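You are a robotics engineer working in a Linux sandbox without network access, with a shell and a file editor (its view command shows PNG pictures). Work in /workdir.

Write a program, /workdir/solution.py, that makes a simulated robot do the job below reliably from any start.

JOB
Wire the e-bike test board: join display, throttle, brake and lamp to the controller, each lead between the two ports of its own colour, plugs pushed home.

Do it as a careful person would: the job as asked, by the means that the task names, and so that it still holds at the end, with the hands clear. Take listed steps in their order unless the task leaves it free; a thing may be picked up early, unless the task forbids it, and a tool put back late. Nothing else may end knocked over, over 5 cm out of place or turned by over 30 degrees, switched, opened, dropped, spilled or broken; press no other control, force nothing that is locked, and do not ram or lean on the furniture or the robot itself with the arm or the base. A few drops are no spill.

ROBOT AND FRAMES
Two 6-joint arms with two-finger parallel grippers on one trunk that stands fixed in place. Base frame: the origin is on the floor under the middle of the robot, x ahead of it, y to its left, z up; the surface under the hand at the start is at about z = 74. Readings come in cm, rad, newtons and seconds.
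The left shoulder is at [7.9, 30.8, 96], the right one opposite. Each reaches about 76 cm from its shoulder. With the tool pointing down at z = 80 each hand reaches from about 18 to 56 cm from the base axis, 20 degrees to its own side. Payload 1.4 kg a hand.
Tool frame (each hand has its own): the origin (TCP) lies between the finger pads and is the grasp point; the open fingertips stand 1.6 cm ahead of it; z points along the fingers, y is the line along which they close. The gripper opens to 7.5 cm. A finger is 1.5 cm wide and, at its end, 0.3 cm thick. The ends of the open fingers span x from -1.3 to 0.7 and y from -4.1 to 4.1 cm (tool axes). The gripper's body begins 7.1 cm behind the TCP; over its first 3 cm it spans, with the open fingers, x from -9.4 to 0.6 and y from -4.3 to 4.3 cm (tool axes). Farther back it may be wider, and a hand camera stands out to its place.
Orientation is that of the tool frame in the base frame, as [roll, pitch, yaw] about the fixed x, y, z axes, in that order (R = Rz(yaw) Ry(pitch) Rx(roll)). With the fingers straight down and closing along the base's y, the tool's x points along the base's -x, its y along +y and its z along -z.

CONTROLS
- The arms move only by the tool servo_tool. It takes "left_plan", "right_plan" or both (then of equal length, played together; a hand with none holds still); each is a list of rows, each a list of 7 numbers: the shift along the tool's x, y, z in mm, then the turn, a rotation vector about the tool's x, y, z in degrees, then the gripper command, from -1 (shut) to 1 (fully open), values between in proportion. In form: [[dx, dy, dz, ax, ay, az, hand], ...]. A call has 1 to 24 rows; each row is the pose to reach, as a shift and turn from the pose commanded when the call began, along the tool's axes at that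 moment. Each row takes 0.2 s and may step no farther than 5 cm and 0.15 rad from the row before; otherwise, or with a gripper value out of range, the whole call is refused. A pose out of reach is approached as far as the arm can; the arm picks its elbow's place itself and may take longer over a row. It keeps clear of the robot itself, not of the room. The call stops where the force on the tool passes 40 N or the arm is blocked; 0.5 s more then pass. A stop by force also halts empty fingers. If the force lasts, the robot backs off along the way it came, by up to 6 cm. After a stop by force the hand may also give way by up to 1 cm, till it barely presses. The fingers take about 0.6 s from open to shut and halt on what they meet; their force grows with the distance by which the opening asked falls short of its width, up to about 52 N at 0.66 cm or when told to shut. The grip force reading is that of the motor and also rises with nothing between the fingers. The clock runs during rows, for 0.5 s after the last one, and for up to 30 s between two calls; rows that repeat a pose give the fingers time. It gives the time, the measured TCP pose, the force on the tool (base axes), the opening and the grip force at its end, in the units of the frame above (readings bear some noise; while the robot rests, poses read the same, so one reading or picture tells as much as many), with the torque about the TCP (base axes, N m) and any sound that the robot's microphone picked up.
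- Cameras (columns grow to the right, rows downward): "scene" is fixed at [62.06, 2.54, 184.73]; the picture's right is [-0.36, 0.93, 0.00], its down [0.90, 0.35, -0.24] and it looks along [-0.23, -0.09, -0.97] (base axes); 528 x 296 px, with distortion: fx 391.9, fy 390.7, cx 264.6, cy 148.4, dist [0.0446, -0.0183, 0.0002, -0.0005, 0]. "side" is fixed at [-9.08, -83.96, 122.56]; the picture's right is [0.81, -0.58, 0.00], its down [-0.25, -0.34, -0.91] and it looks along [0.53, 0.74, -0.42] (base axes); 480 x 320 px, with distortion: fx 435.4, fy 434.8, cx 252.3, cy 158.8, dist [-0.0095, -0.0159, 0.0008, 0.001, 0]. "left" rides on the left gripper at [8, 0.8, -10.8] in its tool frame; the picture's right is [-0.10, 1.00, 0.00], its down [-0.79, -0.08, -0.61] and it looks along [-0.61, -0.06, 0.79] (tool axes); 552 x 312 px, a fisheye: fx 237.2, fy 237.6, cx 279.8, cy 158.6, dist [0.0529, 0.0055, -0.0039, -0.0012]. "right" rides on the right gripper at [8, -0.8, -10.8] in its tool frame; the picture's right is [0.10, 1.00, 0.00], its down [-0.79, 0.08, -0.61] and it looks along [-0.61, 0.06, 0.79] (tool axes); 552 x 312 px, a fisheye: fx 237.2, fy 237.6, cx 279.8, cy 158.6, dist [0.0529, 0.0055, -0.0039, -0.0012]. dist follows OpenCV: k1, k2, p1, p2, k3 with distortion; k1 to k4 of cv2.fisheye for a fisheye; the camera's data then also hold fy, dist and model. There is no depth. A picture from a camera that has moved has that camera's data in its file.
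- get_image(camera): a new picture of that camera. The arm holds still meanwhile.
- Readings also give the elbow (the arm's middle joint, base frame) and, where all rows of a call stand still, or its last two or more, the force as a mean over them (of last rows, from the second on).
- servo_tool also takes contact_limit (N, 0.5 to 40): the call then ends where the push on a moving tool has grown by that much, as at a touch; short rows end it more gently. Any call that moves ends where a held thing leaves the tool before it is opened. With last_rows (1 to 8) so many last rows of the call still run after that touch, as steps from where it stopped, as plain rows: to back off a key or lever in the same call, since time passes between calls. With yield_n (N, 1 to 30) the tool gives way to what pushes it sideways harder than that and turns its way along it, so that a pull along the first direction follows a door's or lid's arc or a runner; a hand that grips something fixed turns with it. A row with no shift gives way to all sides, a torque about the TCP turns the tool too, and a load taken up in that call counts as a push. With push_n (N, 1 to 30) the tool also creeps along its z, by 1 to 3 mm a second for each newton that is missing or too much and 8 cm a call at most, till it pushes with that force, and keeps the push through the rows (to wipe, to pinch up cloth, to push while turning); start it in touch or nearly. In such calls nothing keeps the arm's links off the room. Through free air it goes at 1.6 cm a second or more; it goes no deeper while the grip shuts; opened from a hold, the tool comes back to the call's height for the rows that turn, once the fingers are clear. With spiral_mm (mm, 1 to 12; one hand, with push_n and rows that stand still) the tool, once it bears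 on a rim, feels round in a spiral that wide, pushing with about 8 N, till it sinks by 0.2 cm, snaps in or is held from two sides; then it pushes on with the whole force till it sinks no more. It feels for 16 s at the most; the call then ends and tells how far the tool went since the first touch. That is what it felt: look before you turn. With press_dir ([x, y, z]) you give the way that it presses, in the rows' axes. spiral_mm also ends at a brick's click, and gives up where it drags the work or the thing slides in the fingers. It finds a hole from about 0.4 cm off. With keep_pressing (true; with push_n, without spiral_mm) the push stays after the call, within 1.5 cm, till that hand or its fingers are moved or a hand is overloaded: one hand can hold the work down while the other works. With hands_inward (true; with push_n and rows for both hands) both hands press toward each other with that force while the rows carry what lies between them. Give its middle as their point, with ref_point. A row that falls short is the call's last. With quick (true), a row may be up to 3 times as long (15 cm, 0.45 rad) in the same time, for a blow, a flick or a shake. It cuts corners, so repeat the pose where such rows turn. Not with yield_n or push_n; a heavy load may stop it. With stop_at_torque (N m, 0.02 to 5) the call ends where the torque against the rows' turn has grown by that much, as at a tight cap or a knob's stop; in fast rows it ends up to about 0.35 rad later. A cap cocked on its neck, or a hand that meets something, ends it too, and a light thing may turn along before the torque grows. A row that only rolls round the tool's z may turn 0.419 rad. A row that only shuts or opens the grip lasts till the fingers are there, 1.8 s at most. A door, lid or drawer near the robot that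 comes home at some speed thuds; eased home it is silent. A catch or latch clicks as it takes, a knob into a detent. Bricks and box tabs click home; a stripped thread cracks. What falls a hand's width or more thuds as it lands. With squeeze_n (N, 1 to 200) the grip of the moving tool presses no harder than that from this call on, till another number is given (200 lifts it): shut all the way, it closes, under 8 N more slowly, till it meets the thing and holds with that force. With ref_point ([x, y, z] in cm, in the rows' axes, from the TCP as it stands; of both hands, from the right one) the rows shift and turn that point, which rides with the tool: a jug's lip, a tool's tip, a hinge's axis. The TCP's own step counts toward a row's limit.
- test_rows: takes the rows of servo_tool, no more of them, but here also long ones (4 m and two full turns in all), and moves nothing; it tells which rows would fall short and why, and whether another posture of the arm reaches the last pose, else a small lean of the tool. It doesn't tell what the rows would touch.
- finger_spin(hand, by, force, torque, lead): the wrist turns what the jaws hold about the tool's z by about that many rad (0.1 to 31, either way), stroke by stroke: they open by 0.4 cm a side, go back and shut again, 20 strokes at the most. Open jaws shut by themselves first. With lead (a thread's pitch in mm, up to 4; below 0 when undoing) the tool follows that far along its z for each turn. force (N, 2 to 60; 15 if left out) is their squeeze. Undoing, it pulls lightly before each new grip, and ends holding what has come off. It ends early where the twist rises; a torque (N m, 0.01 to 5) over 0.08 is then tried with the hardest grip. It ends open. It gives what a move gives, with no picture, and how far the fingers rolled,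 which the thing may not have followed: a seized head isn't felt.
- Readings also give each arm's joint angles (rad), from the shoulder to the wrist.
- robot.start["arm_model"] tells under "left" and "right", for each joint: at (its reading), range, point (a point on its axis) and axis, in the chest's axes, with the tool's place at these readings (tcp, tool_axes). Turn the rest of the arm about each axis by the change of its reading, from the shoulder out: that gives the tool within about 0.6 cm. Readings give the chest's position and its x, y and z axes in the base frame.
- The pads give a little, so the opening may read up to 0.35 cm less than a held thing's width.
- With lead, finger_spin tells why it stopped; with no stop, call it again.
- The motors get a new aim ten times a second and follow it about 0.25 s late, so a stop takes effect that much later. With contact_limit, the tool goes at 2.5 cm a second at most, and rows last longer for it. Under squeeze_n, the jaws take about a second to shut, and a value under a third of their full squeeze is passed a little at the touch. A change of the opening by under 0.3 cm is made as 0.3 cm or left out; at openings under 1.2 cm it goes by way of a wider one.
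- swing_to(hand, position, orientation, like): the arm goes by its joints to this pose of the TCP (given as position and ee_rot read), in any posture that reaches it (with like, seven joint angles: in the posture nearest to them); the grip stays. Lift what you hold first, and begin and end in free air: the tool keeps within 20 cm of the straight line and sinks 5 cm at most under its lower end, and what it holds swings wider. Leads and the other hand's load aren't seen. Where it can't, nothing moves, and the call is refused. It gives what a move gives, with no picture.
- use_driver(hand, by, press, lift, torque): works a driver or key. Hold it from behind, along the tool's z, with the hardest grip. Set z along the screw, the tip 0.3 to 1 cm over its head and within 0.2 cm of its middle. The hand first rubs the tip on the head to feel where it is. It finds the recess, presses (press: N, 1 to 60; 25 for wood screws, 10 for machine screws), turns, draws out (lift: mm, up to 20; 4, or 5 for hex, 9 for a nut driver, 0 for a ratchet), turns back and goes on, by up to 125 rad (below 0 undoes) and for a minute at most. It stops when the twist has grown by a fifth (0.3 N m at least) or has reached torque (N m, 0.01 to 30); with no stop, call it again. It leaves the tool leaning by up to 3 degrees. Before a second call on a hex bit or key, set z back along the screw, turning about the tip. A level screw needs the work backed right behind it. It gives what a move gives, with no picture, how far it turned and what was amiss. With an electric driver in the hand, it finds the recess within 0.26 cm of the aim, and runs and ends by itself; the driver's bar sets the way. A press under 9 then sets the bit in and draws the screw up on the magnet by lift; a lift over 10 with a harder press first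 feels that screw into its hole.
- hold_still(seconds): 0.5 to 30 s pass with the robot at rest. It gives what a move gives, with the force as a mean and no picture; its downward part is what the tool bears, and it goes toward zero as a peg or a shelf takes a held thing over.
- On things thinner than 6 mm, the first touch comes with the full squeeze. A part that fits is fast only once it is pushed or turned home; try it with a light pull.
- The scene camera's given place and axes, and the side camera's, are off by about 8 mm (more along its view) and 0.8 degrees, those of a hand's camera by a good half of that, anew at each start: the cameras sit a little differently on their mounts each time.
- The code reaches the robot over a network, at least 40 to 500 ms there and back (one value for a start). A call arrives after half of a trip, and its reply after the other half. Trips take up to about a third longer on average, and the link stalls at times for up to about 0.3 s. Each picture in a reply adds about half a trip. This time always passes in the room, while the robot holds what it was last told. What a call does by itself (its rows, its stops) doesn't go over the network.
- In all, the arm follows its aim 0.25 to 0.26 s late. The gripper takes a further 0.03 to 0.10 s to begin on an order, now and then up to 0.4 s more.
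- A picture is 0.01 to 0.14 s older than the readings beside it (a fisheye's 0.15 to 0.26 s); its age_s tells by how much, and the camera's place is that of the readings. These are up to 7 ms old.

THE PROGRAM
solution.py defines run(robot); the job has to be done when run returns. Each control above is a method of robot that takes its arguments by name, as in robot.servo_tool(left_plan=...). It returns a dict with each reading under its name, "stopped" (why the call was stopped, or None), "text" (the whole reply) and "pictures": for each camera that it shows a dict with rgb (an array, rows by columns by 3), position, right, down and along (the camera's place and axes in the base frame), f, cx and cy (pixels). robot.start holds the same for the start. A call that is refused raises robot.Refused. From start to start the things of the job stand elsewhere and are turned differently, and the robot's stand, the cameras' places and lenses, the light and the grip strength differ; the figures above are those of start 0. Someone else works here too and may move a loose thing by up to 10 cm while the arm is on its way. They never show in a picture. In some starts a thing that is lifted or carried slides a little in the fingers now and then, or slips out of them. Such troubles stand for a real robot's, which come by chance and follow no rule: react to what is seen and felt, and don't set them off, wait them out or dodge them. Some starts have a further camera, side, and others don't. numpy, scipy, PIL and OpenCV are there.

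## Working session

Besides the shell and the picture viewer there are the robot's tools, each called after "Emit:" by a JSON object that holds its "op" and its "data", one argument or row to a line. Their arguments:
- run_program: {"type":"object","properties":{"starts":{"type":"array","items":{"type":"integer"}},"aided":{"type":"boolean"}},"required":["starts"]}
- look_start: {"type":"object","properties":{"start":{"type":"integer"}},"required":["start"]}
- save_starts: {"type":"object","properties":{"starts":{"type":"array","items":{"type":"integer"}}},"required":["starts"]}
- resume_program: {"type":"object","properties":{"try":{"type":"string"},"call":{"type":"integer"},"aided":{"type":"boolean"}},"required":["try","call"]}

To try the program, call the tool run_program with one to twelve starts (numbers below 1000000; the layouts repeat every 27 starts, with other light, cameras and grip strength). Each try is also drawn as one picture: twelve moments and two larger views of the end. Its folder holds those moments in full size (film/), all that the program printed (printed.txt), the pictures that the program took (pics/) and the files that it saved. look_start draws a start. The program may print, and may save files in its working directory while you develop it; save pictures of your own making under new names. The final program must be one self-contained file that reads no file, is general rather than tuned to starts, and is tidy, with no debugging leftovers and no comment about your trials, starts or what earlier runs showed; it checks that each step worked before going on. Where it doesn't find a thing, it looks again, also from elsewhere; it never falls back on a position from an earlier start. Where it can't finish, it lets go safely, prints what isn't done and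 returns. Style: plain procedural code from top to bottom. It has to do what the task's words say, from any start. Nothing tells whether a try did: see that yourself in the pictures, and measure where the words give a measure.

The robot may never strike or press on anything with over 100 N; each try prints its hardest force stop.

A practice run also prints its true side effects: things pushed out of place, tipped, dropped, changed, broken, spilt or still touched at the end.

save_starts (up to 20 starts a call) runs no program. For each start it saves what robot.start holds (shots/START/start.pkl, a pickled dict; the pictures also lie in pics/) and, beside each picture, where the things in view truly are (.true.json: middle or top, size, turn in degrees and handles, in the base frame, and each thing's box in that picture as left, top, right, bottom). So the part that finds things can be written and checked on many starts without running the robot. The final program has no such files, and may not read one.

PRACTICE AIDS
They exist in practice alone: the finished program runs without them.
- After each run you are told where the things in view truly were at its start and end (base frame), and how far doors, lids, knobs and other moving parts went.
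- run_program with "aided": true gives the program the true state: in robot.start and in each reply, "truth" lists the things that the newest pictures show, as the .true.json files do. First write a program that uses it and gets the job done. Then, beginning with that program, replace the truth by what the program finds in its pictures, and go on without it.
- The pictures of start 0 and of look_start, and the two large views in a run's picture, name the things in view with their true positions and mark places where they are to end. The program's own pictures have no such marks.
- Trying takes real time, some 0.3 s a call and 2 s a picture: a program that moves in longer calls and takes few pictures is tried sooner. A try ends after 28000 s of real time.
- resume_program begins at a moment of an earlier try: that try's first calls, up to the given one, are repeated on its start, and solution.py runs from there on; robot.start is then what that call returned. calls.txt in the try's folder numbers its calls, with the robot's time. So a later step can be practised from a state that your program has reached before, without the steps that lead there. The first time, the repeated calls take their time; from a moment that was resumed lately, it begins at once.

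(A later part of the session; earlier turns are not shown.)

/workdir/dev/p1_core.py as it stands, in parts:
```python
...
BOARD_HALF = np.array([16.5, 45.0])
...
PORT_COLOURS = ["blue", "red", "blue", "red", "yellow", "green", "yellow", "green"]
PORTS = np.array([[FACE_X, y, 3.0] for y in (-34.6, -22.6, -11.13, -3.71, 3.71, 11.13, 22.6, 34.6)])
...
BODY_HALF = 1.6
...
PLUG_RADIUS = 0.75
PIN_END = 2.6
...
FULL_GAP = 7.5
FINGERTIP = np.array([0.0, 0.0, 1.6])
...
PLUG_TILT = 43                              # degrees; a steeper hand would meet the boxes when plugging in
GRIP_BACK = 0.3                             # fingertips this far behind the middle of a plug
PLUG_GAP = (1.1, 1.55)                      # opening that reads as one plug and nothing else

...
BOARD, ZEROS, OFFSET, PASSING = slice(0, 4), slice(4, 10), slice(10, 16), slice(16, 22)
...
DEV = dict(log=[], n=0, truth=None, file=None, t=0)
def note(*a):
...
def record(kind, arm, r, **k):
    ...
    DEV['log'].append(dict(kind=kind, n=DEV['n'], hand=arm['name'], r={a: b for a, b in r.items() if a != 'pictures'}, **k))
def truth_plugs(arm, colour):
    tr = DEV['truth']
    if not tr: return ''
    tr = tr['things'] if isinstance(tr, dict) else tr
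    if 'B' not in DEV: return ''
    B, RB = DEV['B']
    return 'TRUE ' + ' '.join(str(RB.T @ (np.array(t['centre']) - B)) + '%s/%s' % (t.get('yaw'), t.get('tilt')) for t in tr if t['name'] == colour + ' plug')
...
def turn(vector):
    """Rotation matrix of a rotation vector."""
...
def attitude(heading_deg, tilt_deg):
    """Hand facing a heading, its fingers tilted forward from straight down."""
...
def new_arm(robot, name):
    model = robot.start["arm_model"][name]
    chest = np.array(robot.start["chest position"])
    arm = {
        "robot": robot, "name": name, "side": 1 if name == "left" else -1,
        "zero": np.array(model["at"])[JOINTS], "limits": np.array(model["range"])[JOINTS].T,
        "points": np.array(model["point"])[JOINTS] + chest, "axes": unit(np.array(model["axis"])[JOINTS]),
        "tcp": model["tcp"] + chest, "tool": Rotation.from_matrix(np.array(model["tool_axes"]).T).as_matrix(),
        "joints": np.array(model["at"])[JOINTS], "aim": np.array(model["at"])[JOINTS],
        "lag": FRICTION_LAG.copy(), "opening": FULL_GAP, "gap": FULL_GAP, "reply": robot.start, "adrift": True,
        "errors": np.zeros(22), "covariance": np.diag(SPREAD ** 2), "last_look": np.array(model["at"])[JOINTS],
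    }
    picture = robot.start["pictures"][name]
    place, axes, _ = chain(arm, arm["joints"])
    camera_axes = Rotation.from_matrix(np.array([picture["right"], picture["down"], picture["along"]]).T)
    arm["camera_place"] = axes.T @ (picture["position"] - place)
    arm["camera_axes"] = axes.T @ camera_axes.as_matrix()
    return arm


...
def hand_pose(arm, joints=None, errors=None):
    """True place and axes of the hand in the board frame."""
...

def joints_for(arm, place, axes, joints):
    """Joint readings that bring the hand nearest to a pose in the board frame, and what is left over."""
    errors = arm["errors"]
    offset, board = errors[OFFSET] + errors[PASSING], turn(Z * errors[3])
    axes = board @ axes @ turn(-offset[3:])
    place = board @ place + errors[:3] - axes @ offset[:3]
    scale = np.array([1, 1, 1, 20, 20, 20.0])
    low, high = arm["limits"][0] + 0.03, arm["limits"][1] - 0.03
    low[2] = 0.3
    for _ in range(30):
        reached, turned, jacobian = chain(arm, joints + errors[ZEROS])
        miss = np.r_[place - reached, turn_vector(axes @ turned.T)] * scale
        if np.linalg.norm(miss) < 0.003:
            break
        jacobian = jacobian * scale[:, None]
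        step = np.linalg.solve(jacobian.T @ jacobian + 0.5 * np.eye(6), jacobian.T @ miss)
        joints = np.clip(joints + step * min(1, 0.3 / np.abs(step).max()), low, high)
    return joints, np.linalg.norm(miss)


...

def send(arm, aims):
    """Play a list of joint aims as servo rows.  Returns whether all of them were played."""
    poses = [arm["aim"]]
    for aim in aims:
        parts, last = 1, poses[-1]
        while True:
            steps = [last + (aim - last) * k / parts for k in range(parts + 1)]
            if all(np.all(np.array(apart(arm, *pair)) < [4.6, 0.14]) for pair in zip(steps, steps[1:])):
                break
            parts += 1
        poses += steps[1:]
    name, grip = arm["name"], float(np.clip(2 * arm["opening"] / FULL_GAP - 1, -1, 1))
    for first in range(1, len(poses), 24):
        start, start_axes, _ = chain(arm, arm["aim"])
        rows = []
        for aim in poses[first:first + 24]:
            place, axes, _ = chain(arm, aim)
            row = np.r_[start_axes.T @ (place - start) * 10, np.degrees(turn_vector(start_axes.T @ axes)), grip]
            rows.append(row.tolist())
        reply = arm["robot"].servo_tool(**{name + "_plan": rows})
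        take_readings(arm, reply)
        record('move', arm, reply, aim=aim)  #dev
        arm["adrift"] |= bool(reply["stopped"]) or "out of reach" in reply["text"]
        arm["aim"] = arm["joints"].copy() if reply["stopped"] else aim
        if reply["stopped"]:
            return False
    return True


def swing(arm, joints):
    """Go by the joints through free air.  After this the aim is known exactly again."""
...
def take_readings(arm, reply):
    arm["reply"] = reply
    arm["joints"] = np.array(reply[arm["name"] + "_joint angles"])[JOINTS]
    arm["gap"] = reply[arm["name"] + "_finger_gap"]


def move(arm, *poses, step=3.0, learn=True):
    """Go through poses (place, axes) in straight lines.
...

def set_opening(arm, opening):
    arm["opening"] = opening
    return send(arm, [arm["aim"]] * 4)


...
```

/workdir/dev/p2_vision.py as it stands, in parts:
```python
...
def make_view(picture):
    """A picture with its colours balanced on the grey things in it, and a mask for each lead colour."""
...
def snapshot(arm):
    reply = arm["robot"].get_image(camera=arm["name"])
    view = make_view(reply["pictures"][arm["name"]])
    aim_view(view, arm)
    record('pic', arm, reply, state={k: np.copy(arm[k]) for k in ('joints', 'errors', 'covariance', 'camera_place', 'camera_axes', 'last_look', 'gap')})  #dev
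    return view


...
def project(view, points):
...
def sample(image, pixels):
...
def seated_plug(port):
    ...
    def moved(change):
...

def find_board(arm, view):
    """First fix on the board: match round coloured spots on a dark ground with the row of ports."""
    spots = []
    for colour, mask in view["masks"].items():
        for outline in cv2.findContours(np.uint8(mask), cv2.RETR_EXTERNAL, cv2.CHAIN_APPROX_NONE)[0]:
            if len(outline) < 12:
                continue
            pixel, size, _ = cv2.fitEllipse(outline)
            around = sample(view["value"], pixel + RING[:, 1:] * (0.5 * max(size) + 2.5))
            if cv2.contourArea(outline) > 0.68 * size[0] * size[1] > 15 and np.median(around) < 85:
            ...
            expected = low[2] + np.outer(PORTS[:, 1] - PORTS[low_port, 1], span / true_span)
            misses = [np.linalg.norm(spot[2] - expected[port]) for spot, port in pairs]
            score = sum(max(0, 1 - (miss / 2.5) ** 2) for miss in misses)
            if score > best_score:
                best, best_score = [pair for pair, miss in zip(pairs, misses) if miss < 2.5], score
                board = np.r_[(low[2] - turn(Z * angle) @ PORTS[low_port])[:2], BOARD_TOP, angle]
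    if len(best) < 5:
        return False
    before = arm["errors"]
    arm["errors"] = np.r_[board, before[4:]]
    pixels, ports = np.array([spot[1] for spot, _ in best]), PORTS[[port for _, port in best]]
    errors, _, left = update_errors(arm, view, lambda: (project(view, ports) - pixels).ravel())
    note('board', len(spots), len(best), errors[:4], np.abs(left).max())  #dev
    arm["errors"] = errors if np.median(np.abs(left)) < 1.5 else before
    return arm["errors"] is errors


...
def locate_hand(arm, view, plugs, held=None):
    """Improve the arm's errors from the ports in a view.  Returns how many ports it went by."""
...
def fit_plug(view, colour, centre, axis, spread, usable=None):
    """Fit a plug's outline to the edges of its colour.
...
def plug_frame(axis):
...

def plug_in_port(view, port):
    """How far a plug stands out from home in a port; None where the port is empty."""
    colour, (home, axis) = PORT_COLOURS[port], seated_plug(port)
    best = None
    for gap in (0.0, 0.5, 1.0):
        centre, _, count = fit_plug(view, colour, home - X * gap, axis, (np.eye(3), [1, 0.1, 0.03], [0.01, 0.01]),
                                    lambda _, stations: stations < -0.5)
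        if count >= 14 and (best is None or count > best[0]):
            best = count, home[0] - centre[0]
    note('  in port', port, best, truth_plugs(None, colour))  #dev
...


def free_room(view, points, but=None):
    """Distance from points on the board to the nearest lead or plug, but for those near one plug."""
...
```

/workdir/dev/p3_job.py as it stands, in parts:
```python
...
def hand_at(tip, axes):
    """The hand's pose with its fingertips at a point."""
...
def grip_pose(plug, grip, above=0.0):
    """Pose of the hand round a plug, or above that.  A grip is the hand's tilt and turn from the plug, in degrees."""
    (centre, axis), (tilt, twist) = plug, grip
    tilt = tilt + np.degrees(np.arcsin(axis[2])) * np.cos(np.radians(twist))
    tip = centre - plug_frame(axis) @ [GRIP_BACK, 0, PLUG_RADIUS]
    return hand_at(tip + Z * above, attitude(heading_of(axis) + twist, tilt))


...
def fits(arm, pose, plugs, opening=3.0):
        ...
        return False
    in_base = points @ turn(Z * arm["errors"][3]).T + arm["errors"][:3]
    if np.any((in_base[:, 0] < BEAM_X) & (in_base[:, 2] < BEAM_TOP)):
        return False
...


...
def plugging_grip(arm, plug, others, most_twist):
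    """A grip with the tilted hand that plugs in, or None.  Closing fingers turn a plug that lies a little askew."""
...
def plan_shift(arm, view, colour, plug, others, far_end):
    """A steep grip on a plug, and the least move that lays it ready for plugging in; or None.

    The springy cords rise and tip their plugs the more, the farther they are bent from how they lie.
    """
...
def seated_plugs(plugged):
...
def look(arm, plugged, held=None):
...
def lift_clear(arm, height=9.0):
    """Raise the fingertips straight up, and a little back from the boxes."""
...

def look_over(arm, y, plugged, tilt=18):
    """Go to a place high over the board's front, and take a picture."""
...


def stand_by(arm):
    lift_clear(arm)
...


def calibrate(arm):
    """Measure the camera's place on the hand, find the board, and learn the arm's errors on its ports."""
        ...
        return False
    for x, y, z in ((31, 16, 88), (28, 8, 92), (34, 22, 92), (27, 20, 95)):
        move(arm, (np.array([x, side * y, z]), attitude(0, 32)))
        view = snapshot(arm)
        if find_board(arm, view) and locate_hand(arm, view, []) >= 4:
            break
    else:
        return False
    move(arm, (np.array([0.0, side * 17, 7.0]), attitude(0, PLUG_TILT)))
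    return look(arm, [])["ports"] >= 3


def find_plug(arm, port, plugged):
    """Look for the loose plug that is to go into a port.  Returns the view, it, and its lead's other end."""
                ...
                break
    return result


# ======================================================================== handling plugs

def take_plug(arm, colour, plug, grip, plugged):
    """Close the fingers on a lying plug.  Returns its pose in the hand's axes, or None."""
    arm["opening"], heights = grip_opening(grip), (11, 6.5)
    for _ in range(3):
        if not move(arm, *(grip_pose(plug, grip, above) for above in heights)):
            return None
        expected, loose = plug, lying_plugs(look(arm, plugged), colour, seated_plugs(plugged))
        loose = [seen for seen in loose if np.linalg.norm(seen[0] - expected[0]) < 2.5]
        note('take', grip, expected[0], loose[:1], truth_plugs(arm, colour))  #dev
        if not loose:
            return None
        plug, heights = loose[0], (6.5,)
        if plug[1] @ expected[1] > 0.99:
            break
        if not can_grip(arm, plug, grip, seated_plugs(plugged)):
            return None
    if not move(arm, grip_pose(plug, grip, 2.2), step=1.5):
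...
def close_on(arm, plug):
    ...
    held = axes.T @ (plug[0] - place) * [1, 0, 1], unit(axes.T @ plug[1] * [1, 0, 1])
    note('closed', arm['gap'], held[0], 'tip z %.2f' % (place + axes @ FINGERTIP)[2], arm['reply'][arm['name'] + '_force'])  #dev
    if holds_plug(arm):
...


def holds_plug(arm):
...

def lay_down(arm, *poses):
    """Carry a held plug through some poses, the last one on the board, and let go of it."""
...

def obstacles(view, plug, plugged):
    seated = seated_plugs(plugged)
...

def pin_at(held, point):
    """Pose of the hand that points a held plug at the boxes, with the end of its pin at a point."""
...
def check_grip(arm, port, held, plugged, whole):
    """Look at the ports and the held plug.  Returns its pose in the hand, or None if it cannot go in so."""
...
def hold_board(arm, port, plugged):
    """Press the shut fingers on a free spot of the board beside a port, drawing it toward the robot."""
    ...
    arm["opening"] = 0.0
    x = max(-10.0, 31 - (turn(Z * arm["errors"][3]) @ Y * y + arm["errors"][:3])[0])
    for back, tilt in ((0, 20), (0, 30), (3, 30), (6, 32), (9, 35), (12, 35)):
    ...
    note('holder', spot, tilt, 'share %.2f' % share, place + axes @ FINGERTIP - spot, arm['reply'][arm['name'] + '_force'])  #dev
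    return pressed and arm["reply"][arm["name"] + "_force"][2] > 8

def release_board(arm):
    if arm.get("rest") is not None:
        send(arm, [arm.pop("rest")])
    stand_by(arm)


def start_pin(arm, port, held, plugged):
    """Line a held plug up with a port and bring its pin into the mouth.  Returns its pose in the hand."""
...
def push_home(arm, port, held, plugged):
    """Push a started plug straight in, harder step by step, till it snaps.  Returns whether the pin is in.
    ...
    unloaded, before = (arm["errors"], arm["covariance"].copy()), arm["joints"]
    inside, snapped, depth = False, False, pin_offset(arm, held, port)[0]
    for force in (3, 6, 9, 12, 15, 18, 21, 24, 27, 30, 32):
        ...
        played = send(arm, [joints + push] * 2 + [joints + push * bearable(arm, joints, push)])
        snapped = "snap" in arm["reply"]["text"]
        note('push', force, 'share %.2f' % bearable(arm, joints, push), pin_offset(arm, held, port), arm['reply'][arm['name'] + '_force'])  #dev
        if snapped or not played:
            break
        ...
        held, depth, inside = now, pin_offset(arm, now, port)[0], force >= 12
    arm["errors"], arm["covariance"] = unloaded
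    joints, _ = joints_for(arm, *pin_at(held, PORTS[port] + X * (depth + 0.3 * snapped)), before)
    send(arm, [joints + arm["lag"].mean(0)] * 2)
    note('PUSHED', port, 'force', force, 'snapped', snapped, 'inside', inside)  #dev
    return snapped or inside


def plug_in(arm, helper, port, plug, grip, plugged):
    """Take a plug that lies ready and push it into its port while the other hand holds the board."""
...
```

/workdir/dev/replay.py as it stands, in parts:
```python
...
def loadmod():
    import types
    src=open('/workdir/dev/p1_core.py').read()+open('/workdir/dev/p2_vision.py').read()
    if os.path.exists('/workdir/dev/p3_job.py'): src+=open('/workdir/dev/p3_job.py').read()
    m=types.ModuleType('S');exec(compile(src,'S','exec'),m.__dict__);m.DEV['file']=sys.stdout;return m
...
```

View /workdir/v/a.png

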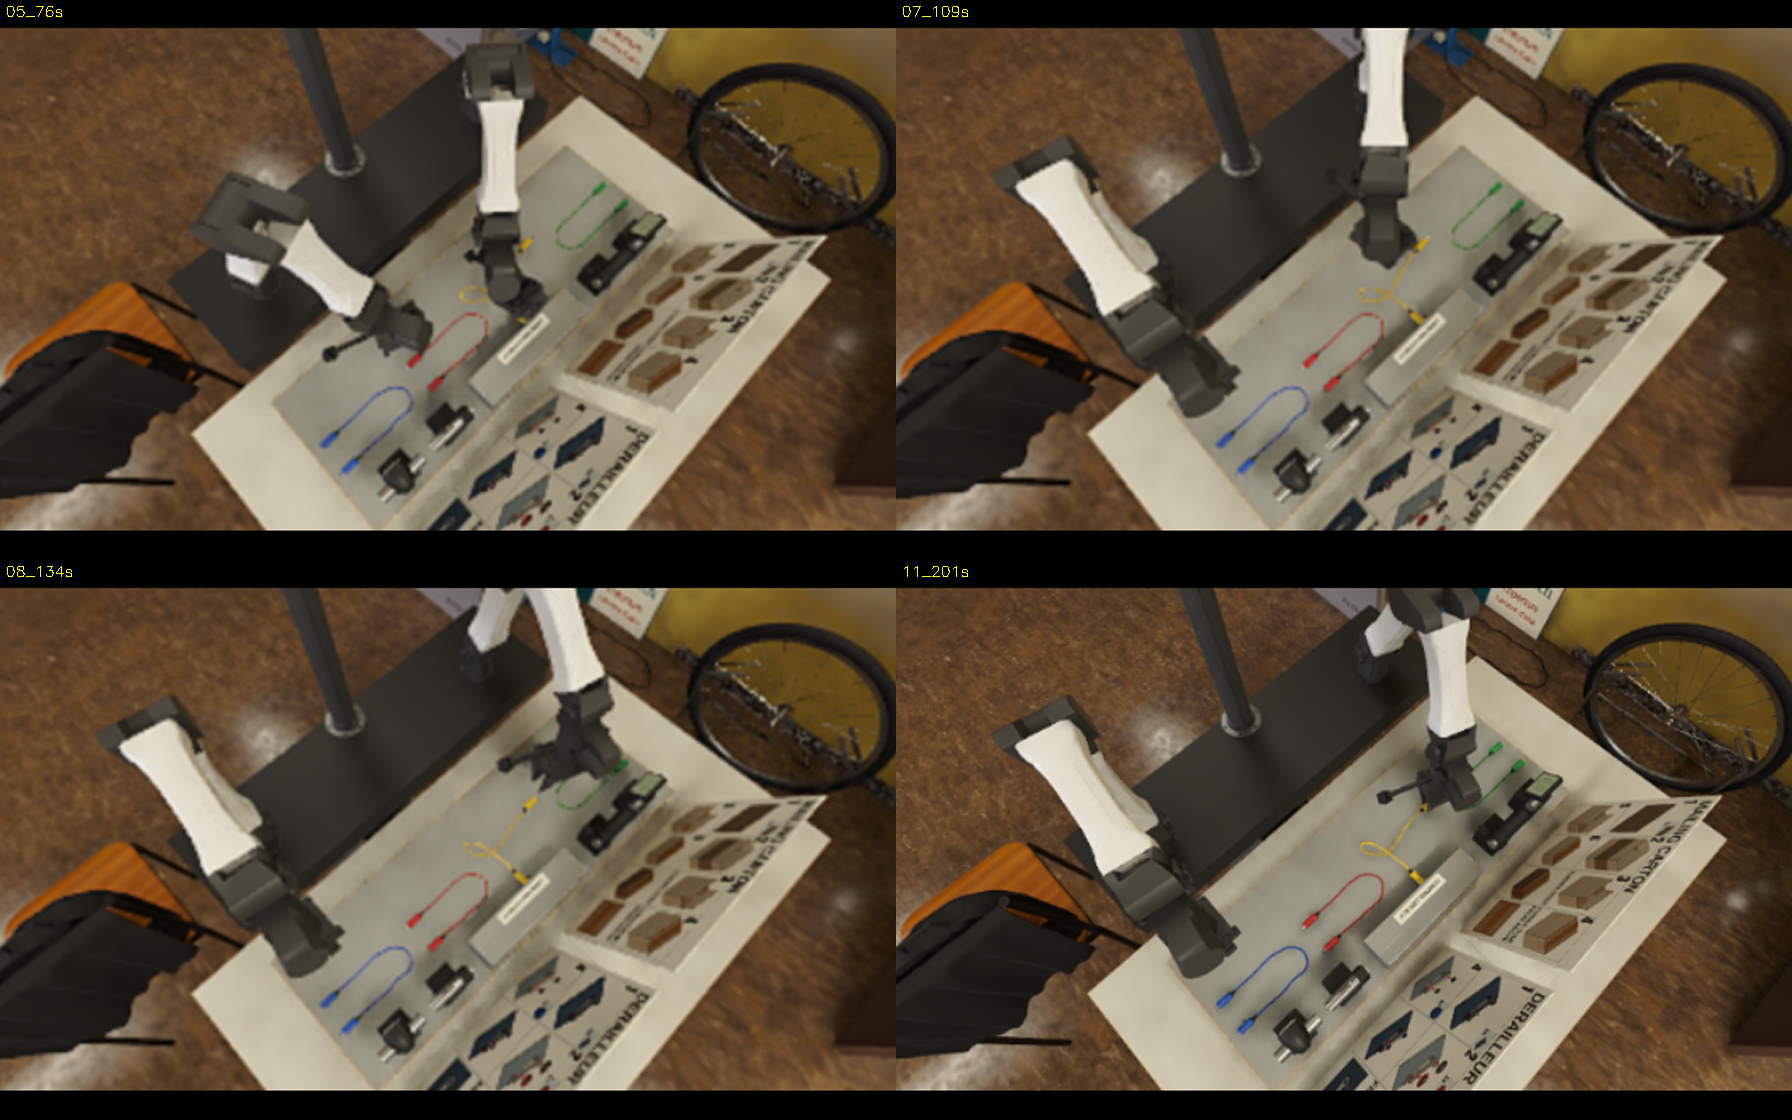

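```bash
cd /workdir/dev && cp p1_core.py p1_old.txt && cp p2_vision.py p2_old.txt && cp p3_job.py p3_old.txt && python3 - <<'E'
import re
def sub(s,a,b):
    assert s.count(a)==1,(s.count(a),a)
    return s.replace(a,b)
s=open('p1_core.py').read()
s=sub(s,'''GRIP_BACK = 0.3                             # fingertips this far behind the middle of a plug
''','''GRIP_BACK = 1.0                             # the fingers cross a plug this far behind its middle
''')
s=sub(s,'''def send(arm, aims):''','''def send(arm, aims, **options):''')
s=sub(s,'''servo_tool(**{name + "_plan": rows})''','''servo_tool(**{name + "_plan": rows}, **options)''')
s=sub(s,'''    arm["reply"] = reply
    arm["joints"]''','''    arm["force"] = np.array(reply[arm["name"] + "_force"])
    arm["snapped"] |= "snap" in reply["text"]
    arm["joints"]''')
s=sub(s,'''"gap": FULL_GAP, "reply": robot.start, "adrift": True,''','''"gap": FULL_GAP, "snapped": False, "adrift": True,''')
s=sub(s,'''def set_opening(arm, opening):
    arm["opening"] = opening
    return send(arm, [arm["aim"]] * 4)''','''def set_opening(arm, opening, **options):
    arm["opening"] = opening
    return send(arm, [arm["aim"]] * 4, **options)''')
s=sub(s,'''def truth_plugs(''','''def checkpoint(arm, plugged):
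    arms = {a['name']: {k: v for k, v in a.items() if k not in ('robot', 'other')} for a in (arm, arm['other'])}
    pickle.dump((arms, list(plugged), DEV['n'], DEV.get('B')), open('ckpt_%d.pkl' % DEV['n'], 'wb'))
def truth_plugs(''')
s=sub(s,'''def joints_for(''','''def from_base(arm, place, axes):
    """A pose of the base frame in the board frame."""
    board = turn(Z * arm["errors"][3])
    return board.T @ (place - arm["errors"][:3]), board.T @ axes


def to_base(arm, points):
    return points @ turn(Z * arm["errors"][3]).T + arm["errors"][:3]


def joints_for(''')
open('p1_core.py','w').write(s)

s=open('p2_vision.py').read()
s=sub(s,'''    view = make_view(reply["pictures"][arm["name"]])
''','''    arm["snapped"] |= "snap" in reply["text"]
    view = make_view(reply["pictures"][arm["name"]])
''')
s=sub(s,'''    before = arm["errors"]
    arm["errors"] = np.r_[board, before[4:]]
''','''    before = arm["errors"], arm["covariance"]
    arm["errors"] = np.r_[board, arm["errors"][4:]]
    doubt_board(arm, 10)
''')
s=sub(s,'''    arm["errors"] = errors if np.median(np.abs(left)) < 1.5 else before
    return arm["errors"] is errors
''','''    found = np.median(np.abs(left)) < 2.5
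    arm["errors"], arm["covariance"] = (errors, arm["covariance"]) if found else before
    return found
''')
s=sub(s,'''def find_board(arm, view):
    """First fix on the board''','''def doubt_board(arm, distance):
    """Allow for the board having slid about so far."""
    arm["covariance"] = arm["covariance"] + np.diag(np.r_[1, 1, 0, 1 / BOARD_HALF[1], np.zeros(18)] * distance) ** 2


def find_board(arm, view):
    """Rough fix on the board''')
a=s.index('def plug_in_port('); b=s.index('def free_room(')
s=s[:a]+'''def port_is_taken(view, port):
    """Whether a plug of its colour stands in a port, home or not."""
    home, _ = seated_plug(port)
    points = home + np.array([[x, y, 0.3] for x in (-1.0, -0.6, -0.2) for y in (-0.3, 0, 0.3)])
    return sample(view["masks"][PORT_COLOURS[port]], project(view, points)).mean() > 0.6


def plug_standoff(view, port):
    """How far a plug in a port stands out from home; None where it cannot be measured."""
    colour, (home, axis) = PORT_COLOURS[port], seated_plug(port)
    spread, fits = (np.eye(3), [1, 0.1, 0.03], [0.01, 0.01]), []
    for standoff in (0.0, 0.5, 1.0):
        centre, _, count = fit_plug(view, colour, home - X * standoff, axis, spread, lambda _, stations: stations < 0)
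        fits.append((count, home[0] - centre[0]))
    count, standoff = max(fits)
    note('  in port', port, np.array(fits).ravel(), truth_plugs(None, colour))  #dev
    return standoff if count >= 18 else None


'''+s[b:]
open('p2_vision.py','w').write(s)

s=open('p3_job.py').read()
s=sub(s,'''    tilt = tilt + np.degrees(np.arcsin(axis[2])) * np.cos(np.radians(twist))
    tip = centre - plug_frame(axis) @ [GRIP_BACK, 0, PLUG_RADIUS]
''','''    forward = np.sign(np.cos(np.radians(twist)))
    tip = centre - plug_frame(axis) @ [GRIP_BACK - PLUG_RADIUS * np.tan(np.radians(tilt)) * forward, 0, PLUG_RADIUS]
    tilt = tilt + np.degrees(np.arcsin(axis[2])) * forward
''')
s=sub(s,'''    in_base = points @ turn(Z * arm["errors"][3]).T + arm["errors"][:3]
''','''    in_base = to_base(arm, points)
''')
s=sub(s,'''    """A steep grip on a plug, and the least move that lays it ready for plugging in; or None.
''','''    """A steep grip on a plug, and the least move to where the hand can tilt round it; or None.
''')
a=s.index('def look_over('); b=s.index('def stand_by(')
s=s[:a]+'''def search_board(arm, plugged):
    """Find the board from high up, without counting on where it was."""
    for x, y, z in ((31, 16, 92), (28, 8, 94), (34, 22, 94), (27, 20, 98)):
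        move(arm, from_base(arm, np.array([x, arm["side"] * y, z]), attitude(0, 32)))
        view = snapshot(arm)
        if find_board(arm, view) and locate_hand(arm, view, seated_plugs(plugged)) >= 4:
            return True
    return False


def look_over(arm, y, plugged, tilt=18):
    """Go to a place high over the board's front and take a picture.  Finds the board anew if it has moved."""
    lift_clear(arm)
    for again in (False, True):
        move(arm, (np.array([-9.0, y, 16.0]), attitude(0, tilt)))
        if arm["adrift"]:
            swing(arm, arm["joints"])
        view, board = look(arm, plugged), arm["errors"][BOARD]
        if view["ports"] >= 3 or again or not search_board(arm, plugged):
            return view
        arm["other"]["errors"][BOARD] += arm["errors"][BOARD] - board
        doubt_board(arm["other"], 1)


'''+s[b:]
s=sub(s,'''    for x, y, z in ((31, 16, 88), (28, 8, 92), (34, 22, 92), (27, 20, 95)):
        move(arm, (np.array([x, side * y, z]), attitude(0, 32)))
        view = snapshot(arm)
        if find_board(arm, view) and locate_hand(arm, view, []) >= 4:
            break
    else:
        return False
''','''    if not search_board(arm, []):
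        return False
''')
s=sub(s,'''    return result


# ======================================================================== handling plugs''','''    return result


def inspect_port(arm, port, plugged):
    """Look down on a port.  Returns how far its plug stands out from home, or None if there is none in it."""
    lift_clear(arm)
    arm["opening"], others = 5.0, [other for other in plugged if other != port]
    for shift in (0, 3, -3):
        move(arm, (np.array([0.0, PORTS[port, 1] + shift, 10.0]), attitude(0, 10)))
        view = look(arm, others + [port])
        note('  taken', port, view['ports'], port_is_taken(view, port))  #dev
        if not view["ports"]:
            look_over(arm, PORTS[port, 1], others + [port])
        elif not port_is_taken(view, port):
            return None
        elif (standoff := plug_standoff(view, port)) is not None:
            return standoff
    return None


# ======================================================================== handling plugs''')
s=s.replace("arm['reply'][arm['name'] + '_force']","arm['force']")
a=s.index('def lay_down('); b=s.index('def obstacles(')
s=s[:a]+'''def lay_down(arm):
    """Set a held plug on the board, clear of the boxes, and let go of it."""
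    if holds_plug(arm):
        place, axes = hand_pose(arm)
        tip = place + axes @ FINGERTIP
        tip[0] = min(tip[0], 1.0)
        move(arm, hand_at(tip, axes), hand_at(tip * [1, 1, 0] + Z * 0.3, axes), step=1.5, learn=False)
    set_opening(arm, 2.6)


def tilt_round(arm, plug, grip):
    """Tilt the hand round a held plug that rests on the board.  Returns its new pose in the hand.

    The fingers go slack but stay shut, or the cord would turn the plug back.
    """
    set_opening(arm, 0.0, squeeze_n=2)
    move(arm, *(grip_pose(plug, (tilt, 0), -0.3) for tilt in np.linspace(grip[0], PLUG_TILT, 4)), step=1.5, learn=False)
    note('tilted', arm['gap'], arm['force'], hand_pose(arm)[0] - grip_pose(plug, (PLUG_TILT, 0))[0])  #dev
    set_opening(arm, 0.0, squeeze_n=200)
    return usual_hold() if holds_plug(arm) else None


def usual_hold():
    """Centre and axis, in the hand's axes, of a plug that is held for plugging in."""
    place, axes = grip_pose((np.zeros(3), X), (PLUG_TILT, 0))
    return -axes.T @ place, axes.T @ X


'''+s[b:]
s=sub(s,'''def pin_at(''','''def fetch_plug(arm, port, plugged):
    """Find the plug for a port and get it into the hand for plugging in.  Returns its pose there, or None."""
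    colour, found = PORT_COLOURS[port], find_plug(arm, port, plugged)
    if found is None:
        return None
    view, plug, far_end = found
    others = obstacles(view, plug, plugged)
    grip = plugging_grip(arm, plug, others, 16)
    if grip:
        return take_plug(arm, colour, plug, grip, plugged)
    plan = plan_shift(arm, view, colour, plug, others, far_end)
    if plan is None or take_plug(arm, colour, plug, plan[0], plugged) is None:
        note('NO PLAN' if plan is None else 'NOT TAKEN')  #dev
        return None
    (grip, goal), (place, axes) = plan, hand_pose(arm)
    lift = np.clip(np.linalg.norm(goal[0] - plug[0]), 1.5, 5)
    poses = (place + Z * lift, axes), grip_pose(goal, grip, lift), grip_pose(goal, grip, -0.1)
    if move(arm, *poses, step=1.5, learn=False) and holds_plug(arm) and grip[1] == 0:
        return tilt_round(arm, goal, grip)
    return None


def take_from_port(arm, port, standoff, plugged):
    """Close the fingers on a plug that hangs in its port.  Returns its pose in the hand, or None."""
    held, arm["opening"] = usual_hold(), 3.0
    place, axes = pin_at(held, PORTS[port] + X * (PIN_END - BODY_HALF - standoff))
    if not move(arm, (place + [-4, 0, 6], axes), (place + [-1.5, 0, 2.5], axes), step=2):
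        return None
    if look(arm, plugged + [port])["ports"] < 2 or not move(arm, (place, axes), step=1):
        return None
    set_opening(arm, 0.0)
    return held if holds_plug(arm) else None


def pin_at(''')
s=sub(s,'''(turn(Z * arm["errors"][3]) @ Y * y + arm["errors"][:3])[0])''','''to_base(arm, Y * y)[0])''')
s=sub(s,'''arm["reply"][arm["name"] + "_force"][2] > 8''','''arm["force"][2] > 8''')
s=sub(s,'''    if arm.get("rest") is not None:
        send(arm, [arm.pop("rest")])
    stand_by(arm)
''','''    if "rest" in arm:
        take_readings(arm, arm["robot"].hold_still(seconds=0.5))
        record('hold', arm, {}); note('release', arm['force'])  #dev
        if arm["force"][2] < 5:
            arm["aim"], arm["adrift"] = arm["joints"], True
        send(arm, [arm.pop("rest")])
    stand_by(arm)
    if arm["adrift"]:
        swing(arm, arm["joints"])
''')
s=sub(s,'''    inside, snapped, depth = False, False, pin_offset''','''    inside, depth = False, pin_offset''')
s=sub(s,'''        snapped = "snap" in arm["reply"]["text"]
''','')
s=sub(s,'''        if snapped or not played:''','''        if arm["snapped"] or not played:''')
s=sub(s,'''    arm["errors"], arm["covariance"] = unloaded
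    joints, _ = joints_for(arm, *pin_at(held, PORTS[port] + X * (depth + 0.3 * snapped)), before)''','''    arm["errors"], arm["covariance"] = unloaded
    joints, _ = joints_for(arm, *pin_at(held, PORTS[port] + X * (depth + 0.3 * arm["snapped"])), before)''')
s=sub(s,'''    note('PUSHED', port, 'force', force, 'snapped', snapped, 'inside', inside)  #dev
    return snapped or inside''','''    note('PUSHED', port, 'force', force, 'snapped', arm['snapped'], 'inside', inside)  #dev
    return arm["snapped"] or inside''')
a=s.index('def plug_in(')
s=s[:a]+'''def carry_to_port(arm, port, held, plugged):
    """Lift a held plug over the leads to just before its port.  Returns its pose in the hand, or None."""
    place, axes = hand_pose(arm)
    if move(arm, (place + Z * 4.5, axes), pin_at(held, PORTS[port] + [-4, 0, 2.2]), step=2):
        return check_grip(arm, port, held, plugged, True)
    return None


def plug_in(arm, port, standoff, plugged):
    """One try at a port, with a plug from the board or the one that hangs in it."""
    if standoff is None:
        held = fetch_plug(arm, port, plugged)
        held = held and carry_to_port(arm, port, held, plugged)
    else:
        held = take_from_port(arm, port, standoff, plugged)
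    if not held:
        lay_down(arm)
        return
    held = hold_board(arm["other"], port, plugged) and check_grip(arm, port, held, plugged, standoff is None)
    held = held and start_pin(arm, port, held, plugged)
    if held and push_home(arm, port, held, plugged):
        set_opening(arm, 2.8)
    else:
        lay_down(arm)
    release_board(arm["other"])
    for each in (arm, arm["other"]):
        doubt_board(each, 0.2)


def connect(arm, port, standoff, plugged):
    """Get a plug home in a port.  Every try begins with a new look at how things lie."""
    for _ in range(DEV.get('tries', 8)):
        note('=== PORT', port, standoff); checkpoint(arm, plugged)  #dev
        arm["snapped"] = False
        plug_in(arm, port, standoff, plugged)
        standoff = inspect_port(arm, port, plugged)
        if standoff is not None and standoff < (0.6 if arm["snapped"] else 0.0):
            plugged.append(port)
            return


def get_ready(left, right):
    for arm in (left, right):
        swing(arm, joints_for(arm, np.array([25, arm["side"] * 38, 97.0]), attitude(0, 10), arm["joints"])[0])
    for arm in (right, left):
        if not calibrate(arm):
            return False
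        stand_by(arm)
    return True


def wire_board(left, right, plugged):
    for arm, ports in ((left, DEV.get('order', (4, 5, 7, 6))), (right, (3, 1, 2, 0))):
        for port in ports:
            if port not in plugged:
                connect(arm, port, None, plugged)
                if port not in plugged: return print('FAILED', port)  #dev
        stand_by(arm)
    print('done', plugged)
'''
open('p3_job.py','w').write(s)
E
cat > t_run.py <<'E'


def run(robot):
    tr = robot.start.get('truth')
    left, right = new_arm(robot, 'left'), new_arm(robot, 'right')
    left['other'], right['other'] = right, left
    plugged = []
    DEV.update(OPTIONS)
    if RESUME:
        import base64
        arms, plugged, DEV['n'], DEV['B'] = pickle.loads(base64.b64decode(RESUME))
        if DEV['B'] is None: del DEV['B']
        left.update(arms['left']); right.update(arms['right'])
    elif tr:
        tr = tr['things'] if isinstance(tr, dict) else tr
        pl = np.array([t['centre'] for t in tr if 'plug' in t['name']])
        if len(pl) == 8:
            d = pl[pl[:, 1] > pl[:, 1].mean()].mean(0) - pl[pl[:, 1] < pl[:, 1].mean()].mean(0); RB = turn(Z * np.arctan2(-d[0], d[1]))
            DEV['B'] = (pl.mean(0) * [1, 1, 0] - RB @ [.75, 0, -75.2], RB); note(DEV['B'][0])
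    try:
        if RESUME or get_ready(left, right): wire_board(left, right, plugged)
        else: print('no board')
    finally: pickle.dump((robot.start, DEV['log'], DEV.get('B')), open('log.pkl', 'wb'))
E
cat > b.sh <<'E'
# usage: b.sh [options-dict] [checkpoint]
cd /workdir/dev; cat p1_core.py p2_vision.py p3_job.py t_run.py > ../solution.py
echo "OPTIONS = dict($1)" >> ../solution.py
if [ -n "$2" ]; then echo "RESUME = '$(base64 -w0 /workdir/$2)'" >> ../solution.py; else echo "RESUME = None" >> ../solution.py; fi
python3 -m py_compile ../solution.py
E
cat > n.sh <<'E'
# usage: n.sh [run] [extra filter]
R=${1:-$(ls -d /workdir/runs/* | tail -1)}
grep -v "cand\|  fit\|locate\|  pin \|  held \|grip tilt\|] push \|tips\|] board\|${2:-zzzz}" $R/notes.txt | sed 's/np.float64//g; s/array//g; s/  */ /g' | cut -c1-190
E
sh b.sh "tries=4"; python3 --version
```

```text
Python 3.13.15
```

Emit:
{"op": "run_program", "data": {
  "starts": [12],
  "aided": true
}}

```text
start 12: the program ran to its end; ended at 462 s after 266 calls; force stops 1, the hardest at 40 N; side effects: none; picture: runs/022_start12/film.png
truly, at the start (base frame, cm): green lead middle [40.0, 30.2, 75.5]; green plug middle [43.4, 40.6, 75.9], turned -1.0 degrees; green plug middle [36.9, 40.6, 75.9], turned -1.0 degrees; yellow lead middle [39.7, 7.7, 75.5]; yellow plug middle [43.1, 18.1, 75.9], turned -1.0 degrees; yellow plug middle [36.6, 18.2, 75.9], turned -1.0 degrees; red lead middle [39.5, -8.3, 75.5]; red plug middle [42.7, -18.7, 75.9], turned 179.0 degrees; red plug middle [36.2, -18.6, 75.9], turned 179.0 degrees; blue lead middle [39.3, -30.7, 75.5]; blue plug middle [42.4, -41.2, 75.9], turned 179.0 degrees; blue plug middle [35.9, -41.1, 75.9], turned 179.0 degrees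; e-bike test board middle [38.9, -0.2, 81.9], turned -91.0 degrees; carton leaflet middle [68.9, 23.0, 87.3], turned -90.0 degrees; derailleur leaflet middle [68.9, -23.0, 87.3], turned -90.0 degrees
truly, at the end (base frame, cm): green lead middle [40.1, 21.4, 77.5]; green plug middle [45.8, 10.8, 78.3], turned -91.0 degrees; green plug middle [46.1, 34.1, 78.2], turned 91.0 degrees; yellow lead middle [36.9, 10.1, 76.5]; yellow plug middle [45.7, 3.4, 78.2], turned -92.0 degrees; yellow plug middle [45.8, 21.7, 76.1], turned -35.0 degrees; red lead middle [39.5, -8.3, 75.5]; red plug middle [42.6, -18.7, 75.9], turned 179.0 degrees; red plug middle [36.1, -18.6, 75.9], turned 179.0 degrees; blue lead middle [39.3, -30.7, 75.5]; blue plug middle [42.4, -41.2, 75.9], turned 179.0 degrees; blue plug middle [35.9, -41.1, 75.9], turned 179.0 degrees; e-bike test board middle [38.9, -0.3, 81.9], turned -91.0 degrees; carton leaflet middle [68.9, 23.0, 87.3], turned -90.0 degrees; derailleur leaflet middle [68.9, -23.0, 87.3], turned -90.0 degrees
FAILED 6
```

```bash
cd /workdir && sh dev/n.sh
```

```text
[0 0] [38.9 -0.25 75.2 ]
[18 31] === PORT 4 None
[22 40] take (43, (-12.0)) [ 4.09 18.46 0.75] [(([ 4.04, 18.48, 0.75]), ([0.02, 1. , 0. ]))] TRUE [ 3.98 18.4 0.7 ]-1.0/90 [-2.52 18.43 0.7 ]-1.0/90
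[26 46] closed 1.36 [-0.65 0. 1.29] tip z 0.08 [-1.3 1.1 -0.4]
[32 61] holder [ -7.63 -18.29 0. ] 20 share 1.00 [-1.75 -0.31 -0.52] [ 8.6 2.6 19.4]
[52 84] TEXT ['heard: snap']
[53 86] PUSHED 4 force 12 snapped True inside False
[55 88] release [ 8.1 2.2 18.9]
[61 101] taken 4 6 True
[61 101] in port 4 [28. 0.01 28. 0.01 28. 0. ] TRUE [6.76 3.63 3.1 ]-90.0/88 [-4.71 17.8 0.7 ]-174.0/90
[61 101] === PORT 5 None
[65 112] take (43, (0.0)) [ 4.11 41. 0.75] [(([ 4.08, 41.06, 0.75]), ([0., 1., 0.]))] TRUE [ 4.02 40.9 0.7 ]-1.0/90 [-2.48 40.83 0.7 ]-1.0/90
[69 118] closed 1.36 [-0.6 -0. 1.23] tip z 0.07 [-1.9 0.2 0.6]
[75 133] holder [ -7.47 -10.87 0. ] 20 share 1.00 [-1.56 -0.61 -0.38] [ 6.9 0.7 20.6]
[107 167] TEXT ['heard: snap', 'stopped in row 5 (left hand): the arm was blocked; the commanded pose is now the measured one']
[108 169] PUSHED 5 force 32 snapped True inside True
[110 171] release [ 1.5 -0.9 2.7]
[117 185] taken 5 7 True
[117 185] in port 5 [29. -0.15 29. -0.15 0. 1. ] TRUE [ 6.77 11.13 3.1 ]-91.0/87 [-4.37 39.7 0.7 ]-170.0/90
[117 185] === PORT 7 None
[122 196] take (43, (0.0)) [-4.3 39.82 0.75] [(([-4.25, 39.98, 0.75]), ([-0.19, 0.98, 0. ]))] TRUE [ 6.77 11.13 3.1 ]-91.0/87 [-4.37 39.7 0.7 ]-170.0/90
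[126 202] closed 1.33 [-0.59 -0. 1.21] tip z 0.06 [-1.6 -0.6 0.6]
[132 218] holder [-7.62 12.6 0. ] 20 share 1.00 [-1.22 -0.69 -0.48] [ 9.1 2.8 21.8]
[134 221] TEXT ['stopped in row 6 (left hand): the force on the tool passed its limit at 40 N (the readings are from after the stop); the commanded pose is now the measured one']
[136 223] release [1.3 0.6 1.6]
[143 238] taken 7 6 False
[143 238] === PORT 7 None
[148 248] take (43, (0.0)) [ 1.78 34.9 0.75] [(([ 1.49, 34.89, 1.05]), ([ 0.27, 0.94, -0.22]))] TRUE [ 6.77 11.13 3.1 ]-91.0/87 [ 1.39 34.77 1. ]168.0/77
[150 250] take (43, (0.0)) [ 1.49 34.89 1.05] [(([ 1.5 , 34.85, 1.05]), ([ 0.28, 0.94, -0.22]))] TRUE [ 6.77 11.13 3.1 ]-91.0/87 [ 1.39 34.77 1. ]168.0/77
[154 257] closed 1.29 [-0.83 -0. 1.12] tip z 0.21 [ 0.1 0.2 -0.3]
[160 272] holder [-7.58 12.6 0. ] 20 share 1.00 [-1.16 -0.59 -0.53] [ 6.4 -0.7 20.2]
[182 296] TEXT ['heard: snap']
[183 298] PUSHED 7 force 18 snapped True inside True
[185 300] release [ 6.6 -1.1 20.4]
[191 314] taken 7 6 True
[191 314] in port 7 [26. -0.08 26. -0.08 0. 1. ] TRUE [ 6.77 11.13 3.1 ]-91.0/87 [ 6.79 34.44 3.1 ]91.0/87
[191 314] === PORT 6 None
[193 318] plan (0, 0) [-4.5 17.77 0.75] 60 cost -2.7 [(0, 0), (-12, 0), (12, 180), (0, 180), (-12, 180), (25, 180)]
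[195 325] take (0, 0) [-4.66 17.77 0.75] [(([-4.71, 17.81, 0.75]), ([-0.13, 0.99, 0. ]))] TRUE [6.76 3.73 3. ]-91.0/89 [-4.71 17.7 0.7 ]-174.0/90
[199 331] closed 1.29 [-0.89 -0. 0.78] tip z -0.06 [-1.9 -0.4 1.2]
[202 340] tilted 1.36 [0.4 0. 3. ] [ 0.02 -0.44 0.02]
[209 355] holder [-7.5 0.6 0. ] 20 share 1.00 [-1.22 -0.47 -0.33] [ 8.8 2.1 20. ]
[240 388] TEXT ['stopped in row 4 (left hand): the arm was blocked; the commanded pose is now the measured one']
[241 390] PUSHED 6 force 30 snapped False inside True
[243 391] release [1.5 0.3 1.8]
[250 406] taken 6 7 False
[250 406] === PORT 6 None
[253 410] NO PLAN
[256 424] taken 6 7 False
[256 424] === PORT 6 None
[258 427] NO PLAN
[261 443] taken 6 7 False
[261 443] === PORT 6 None
[263 446] NO PLAN
[266 462] taken 6 7 False
```

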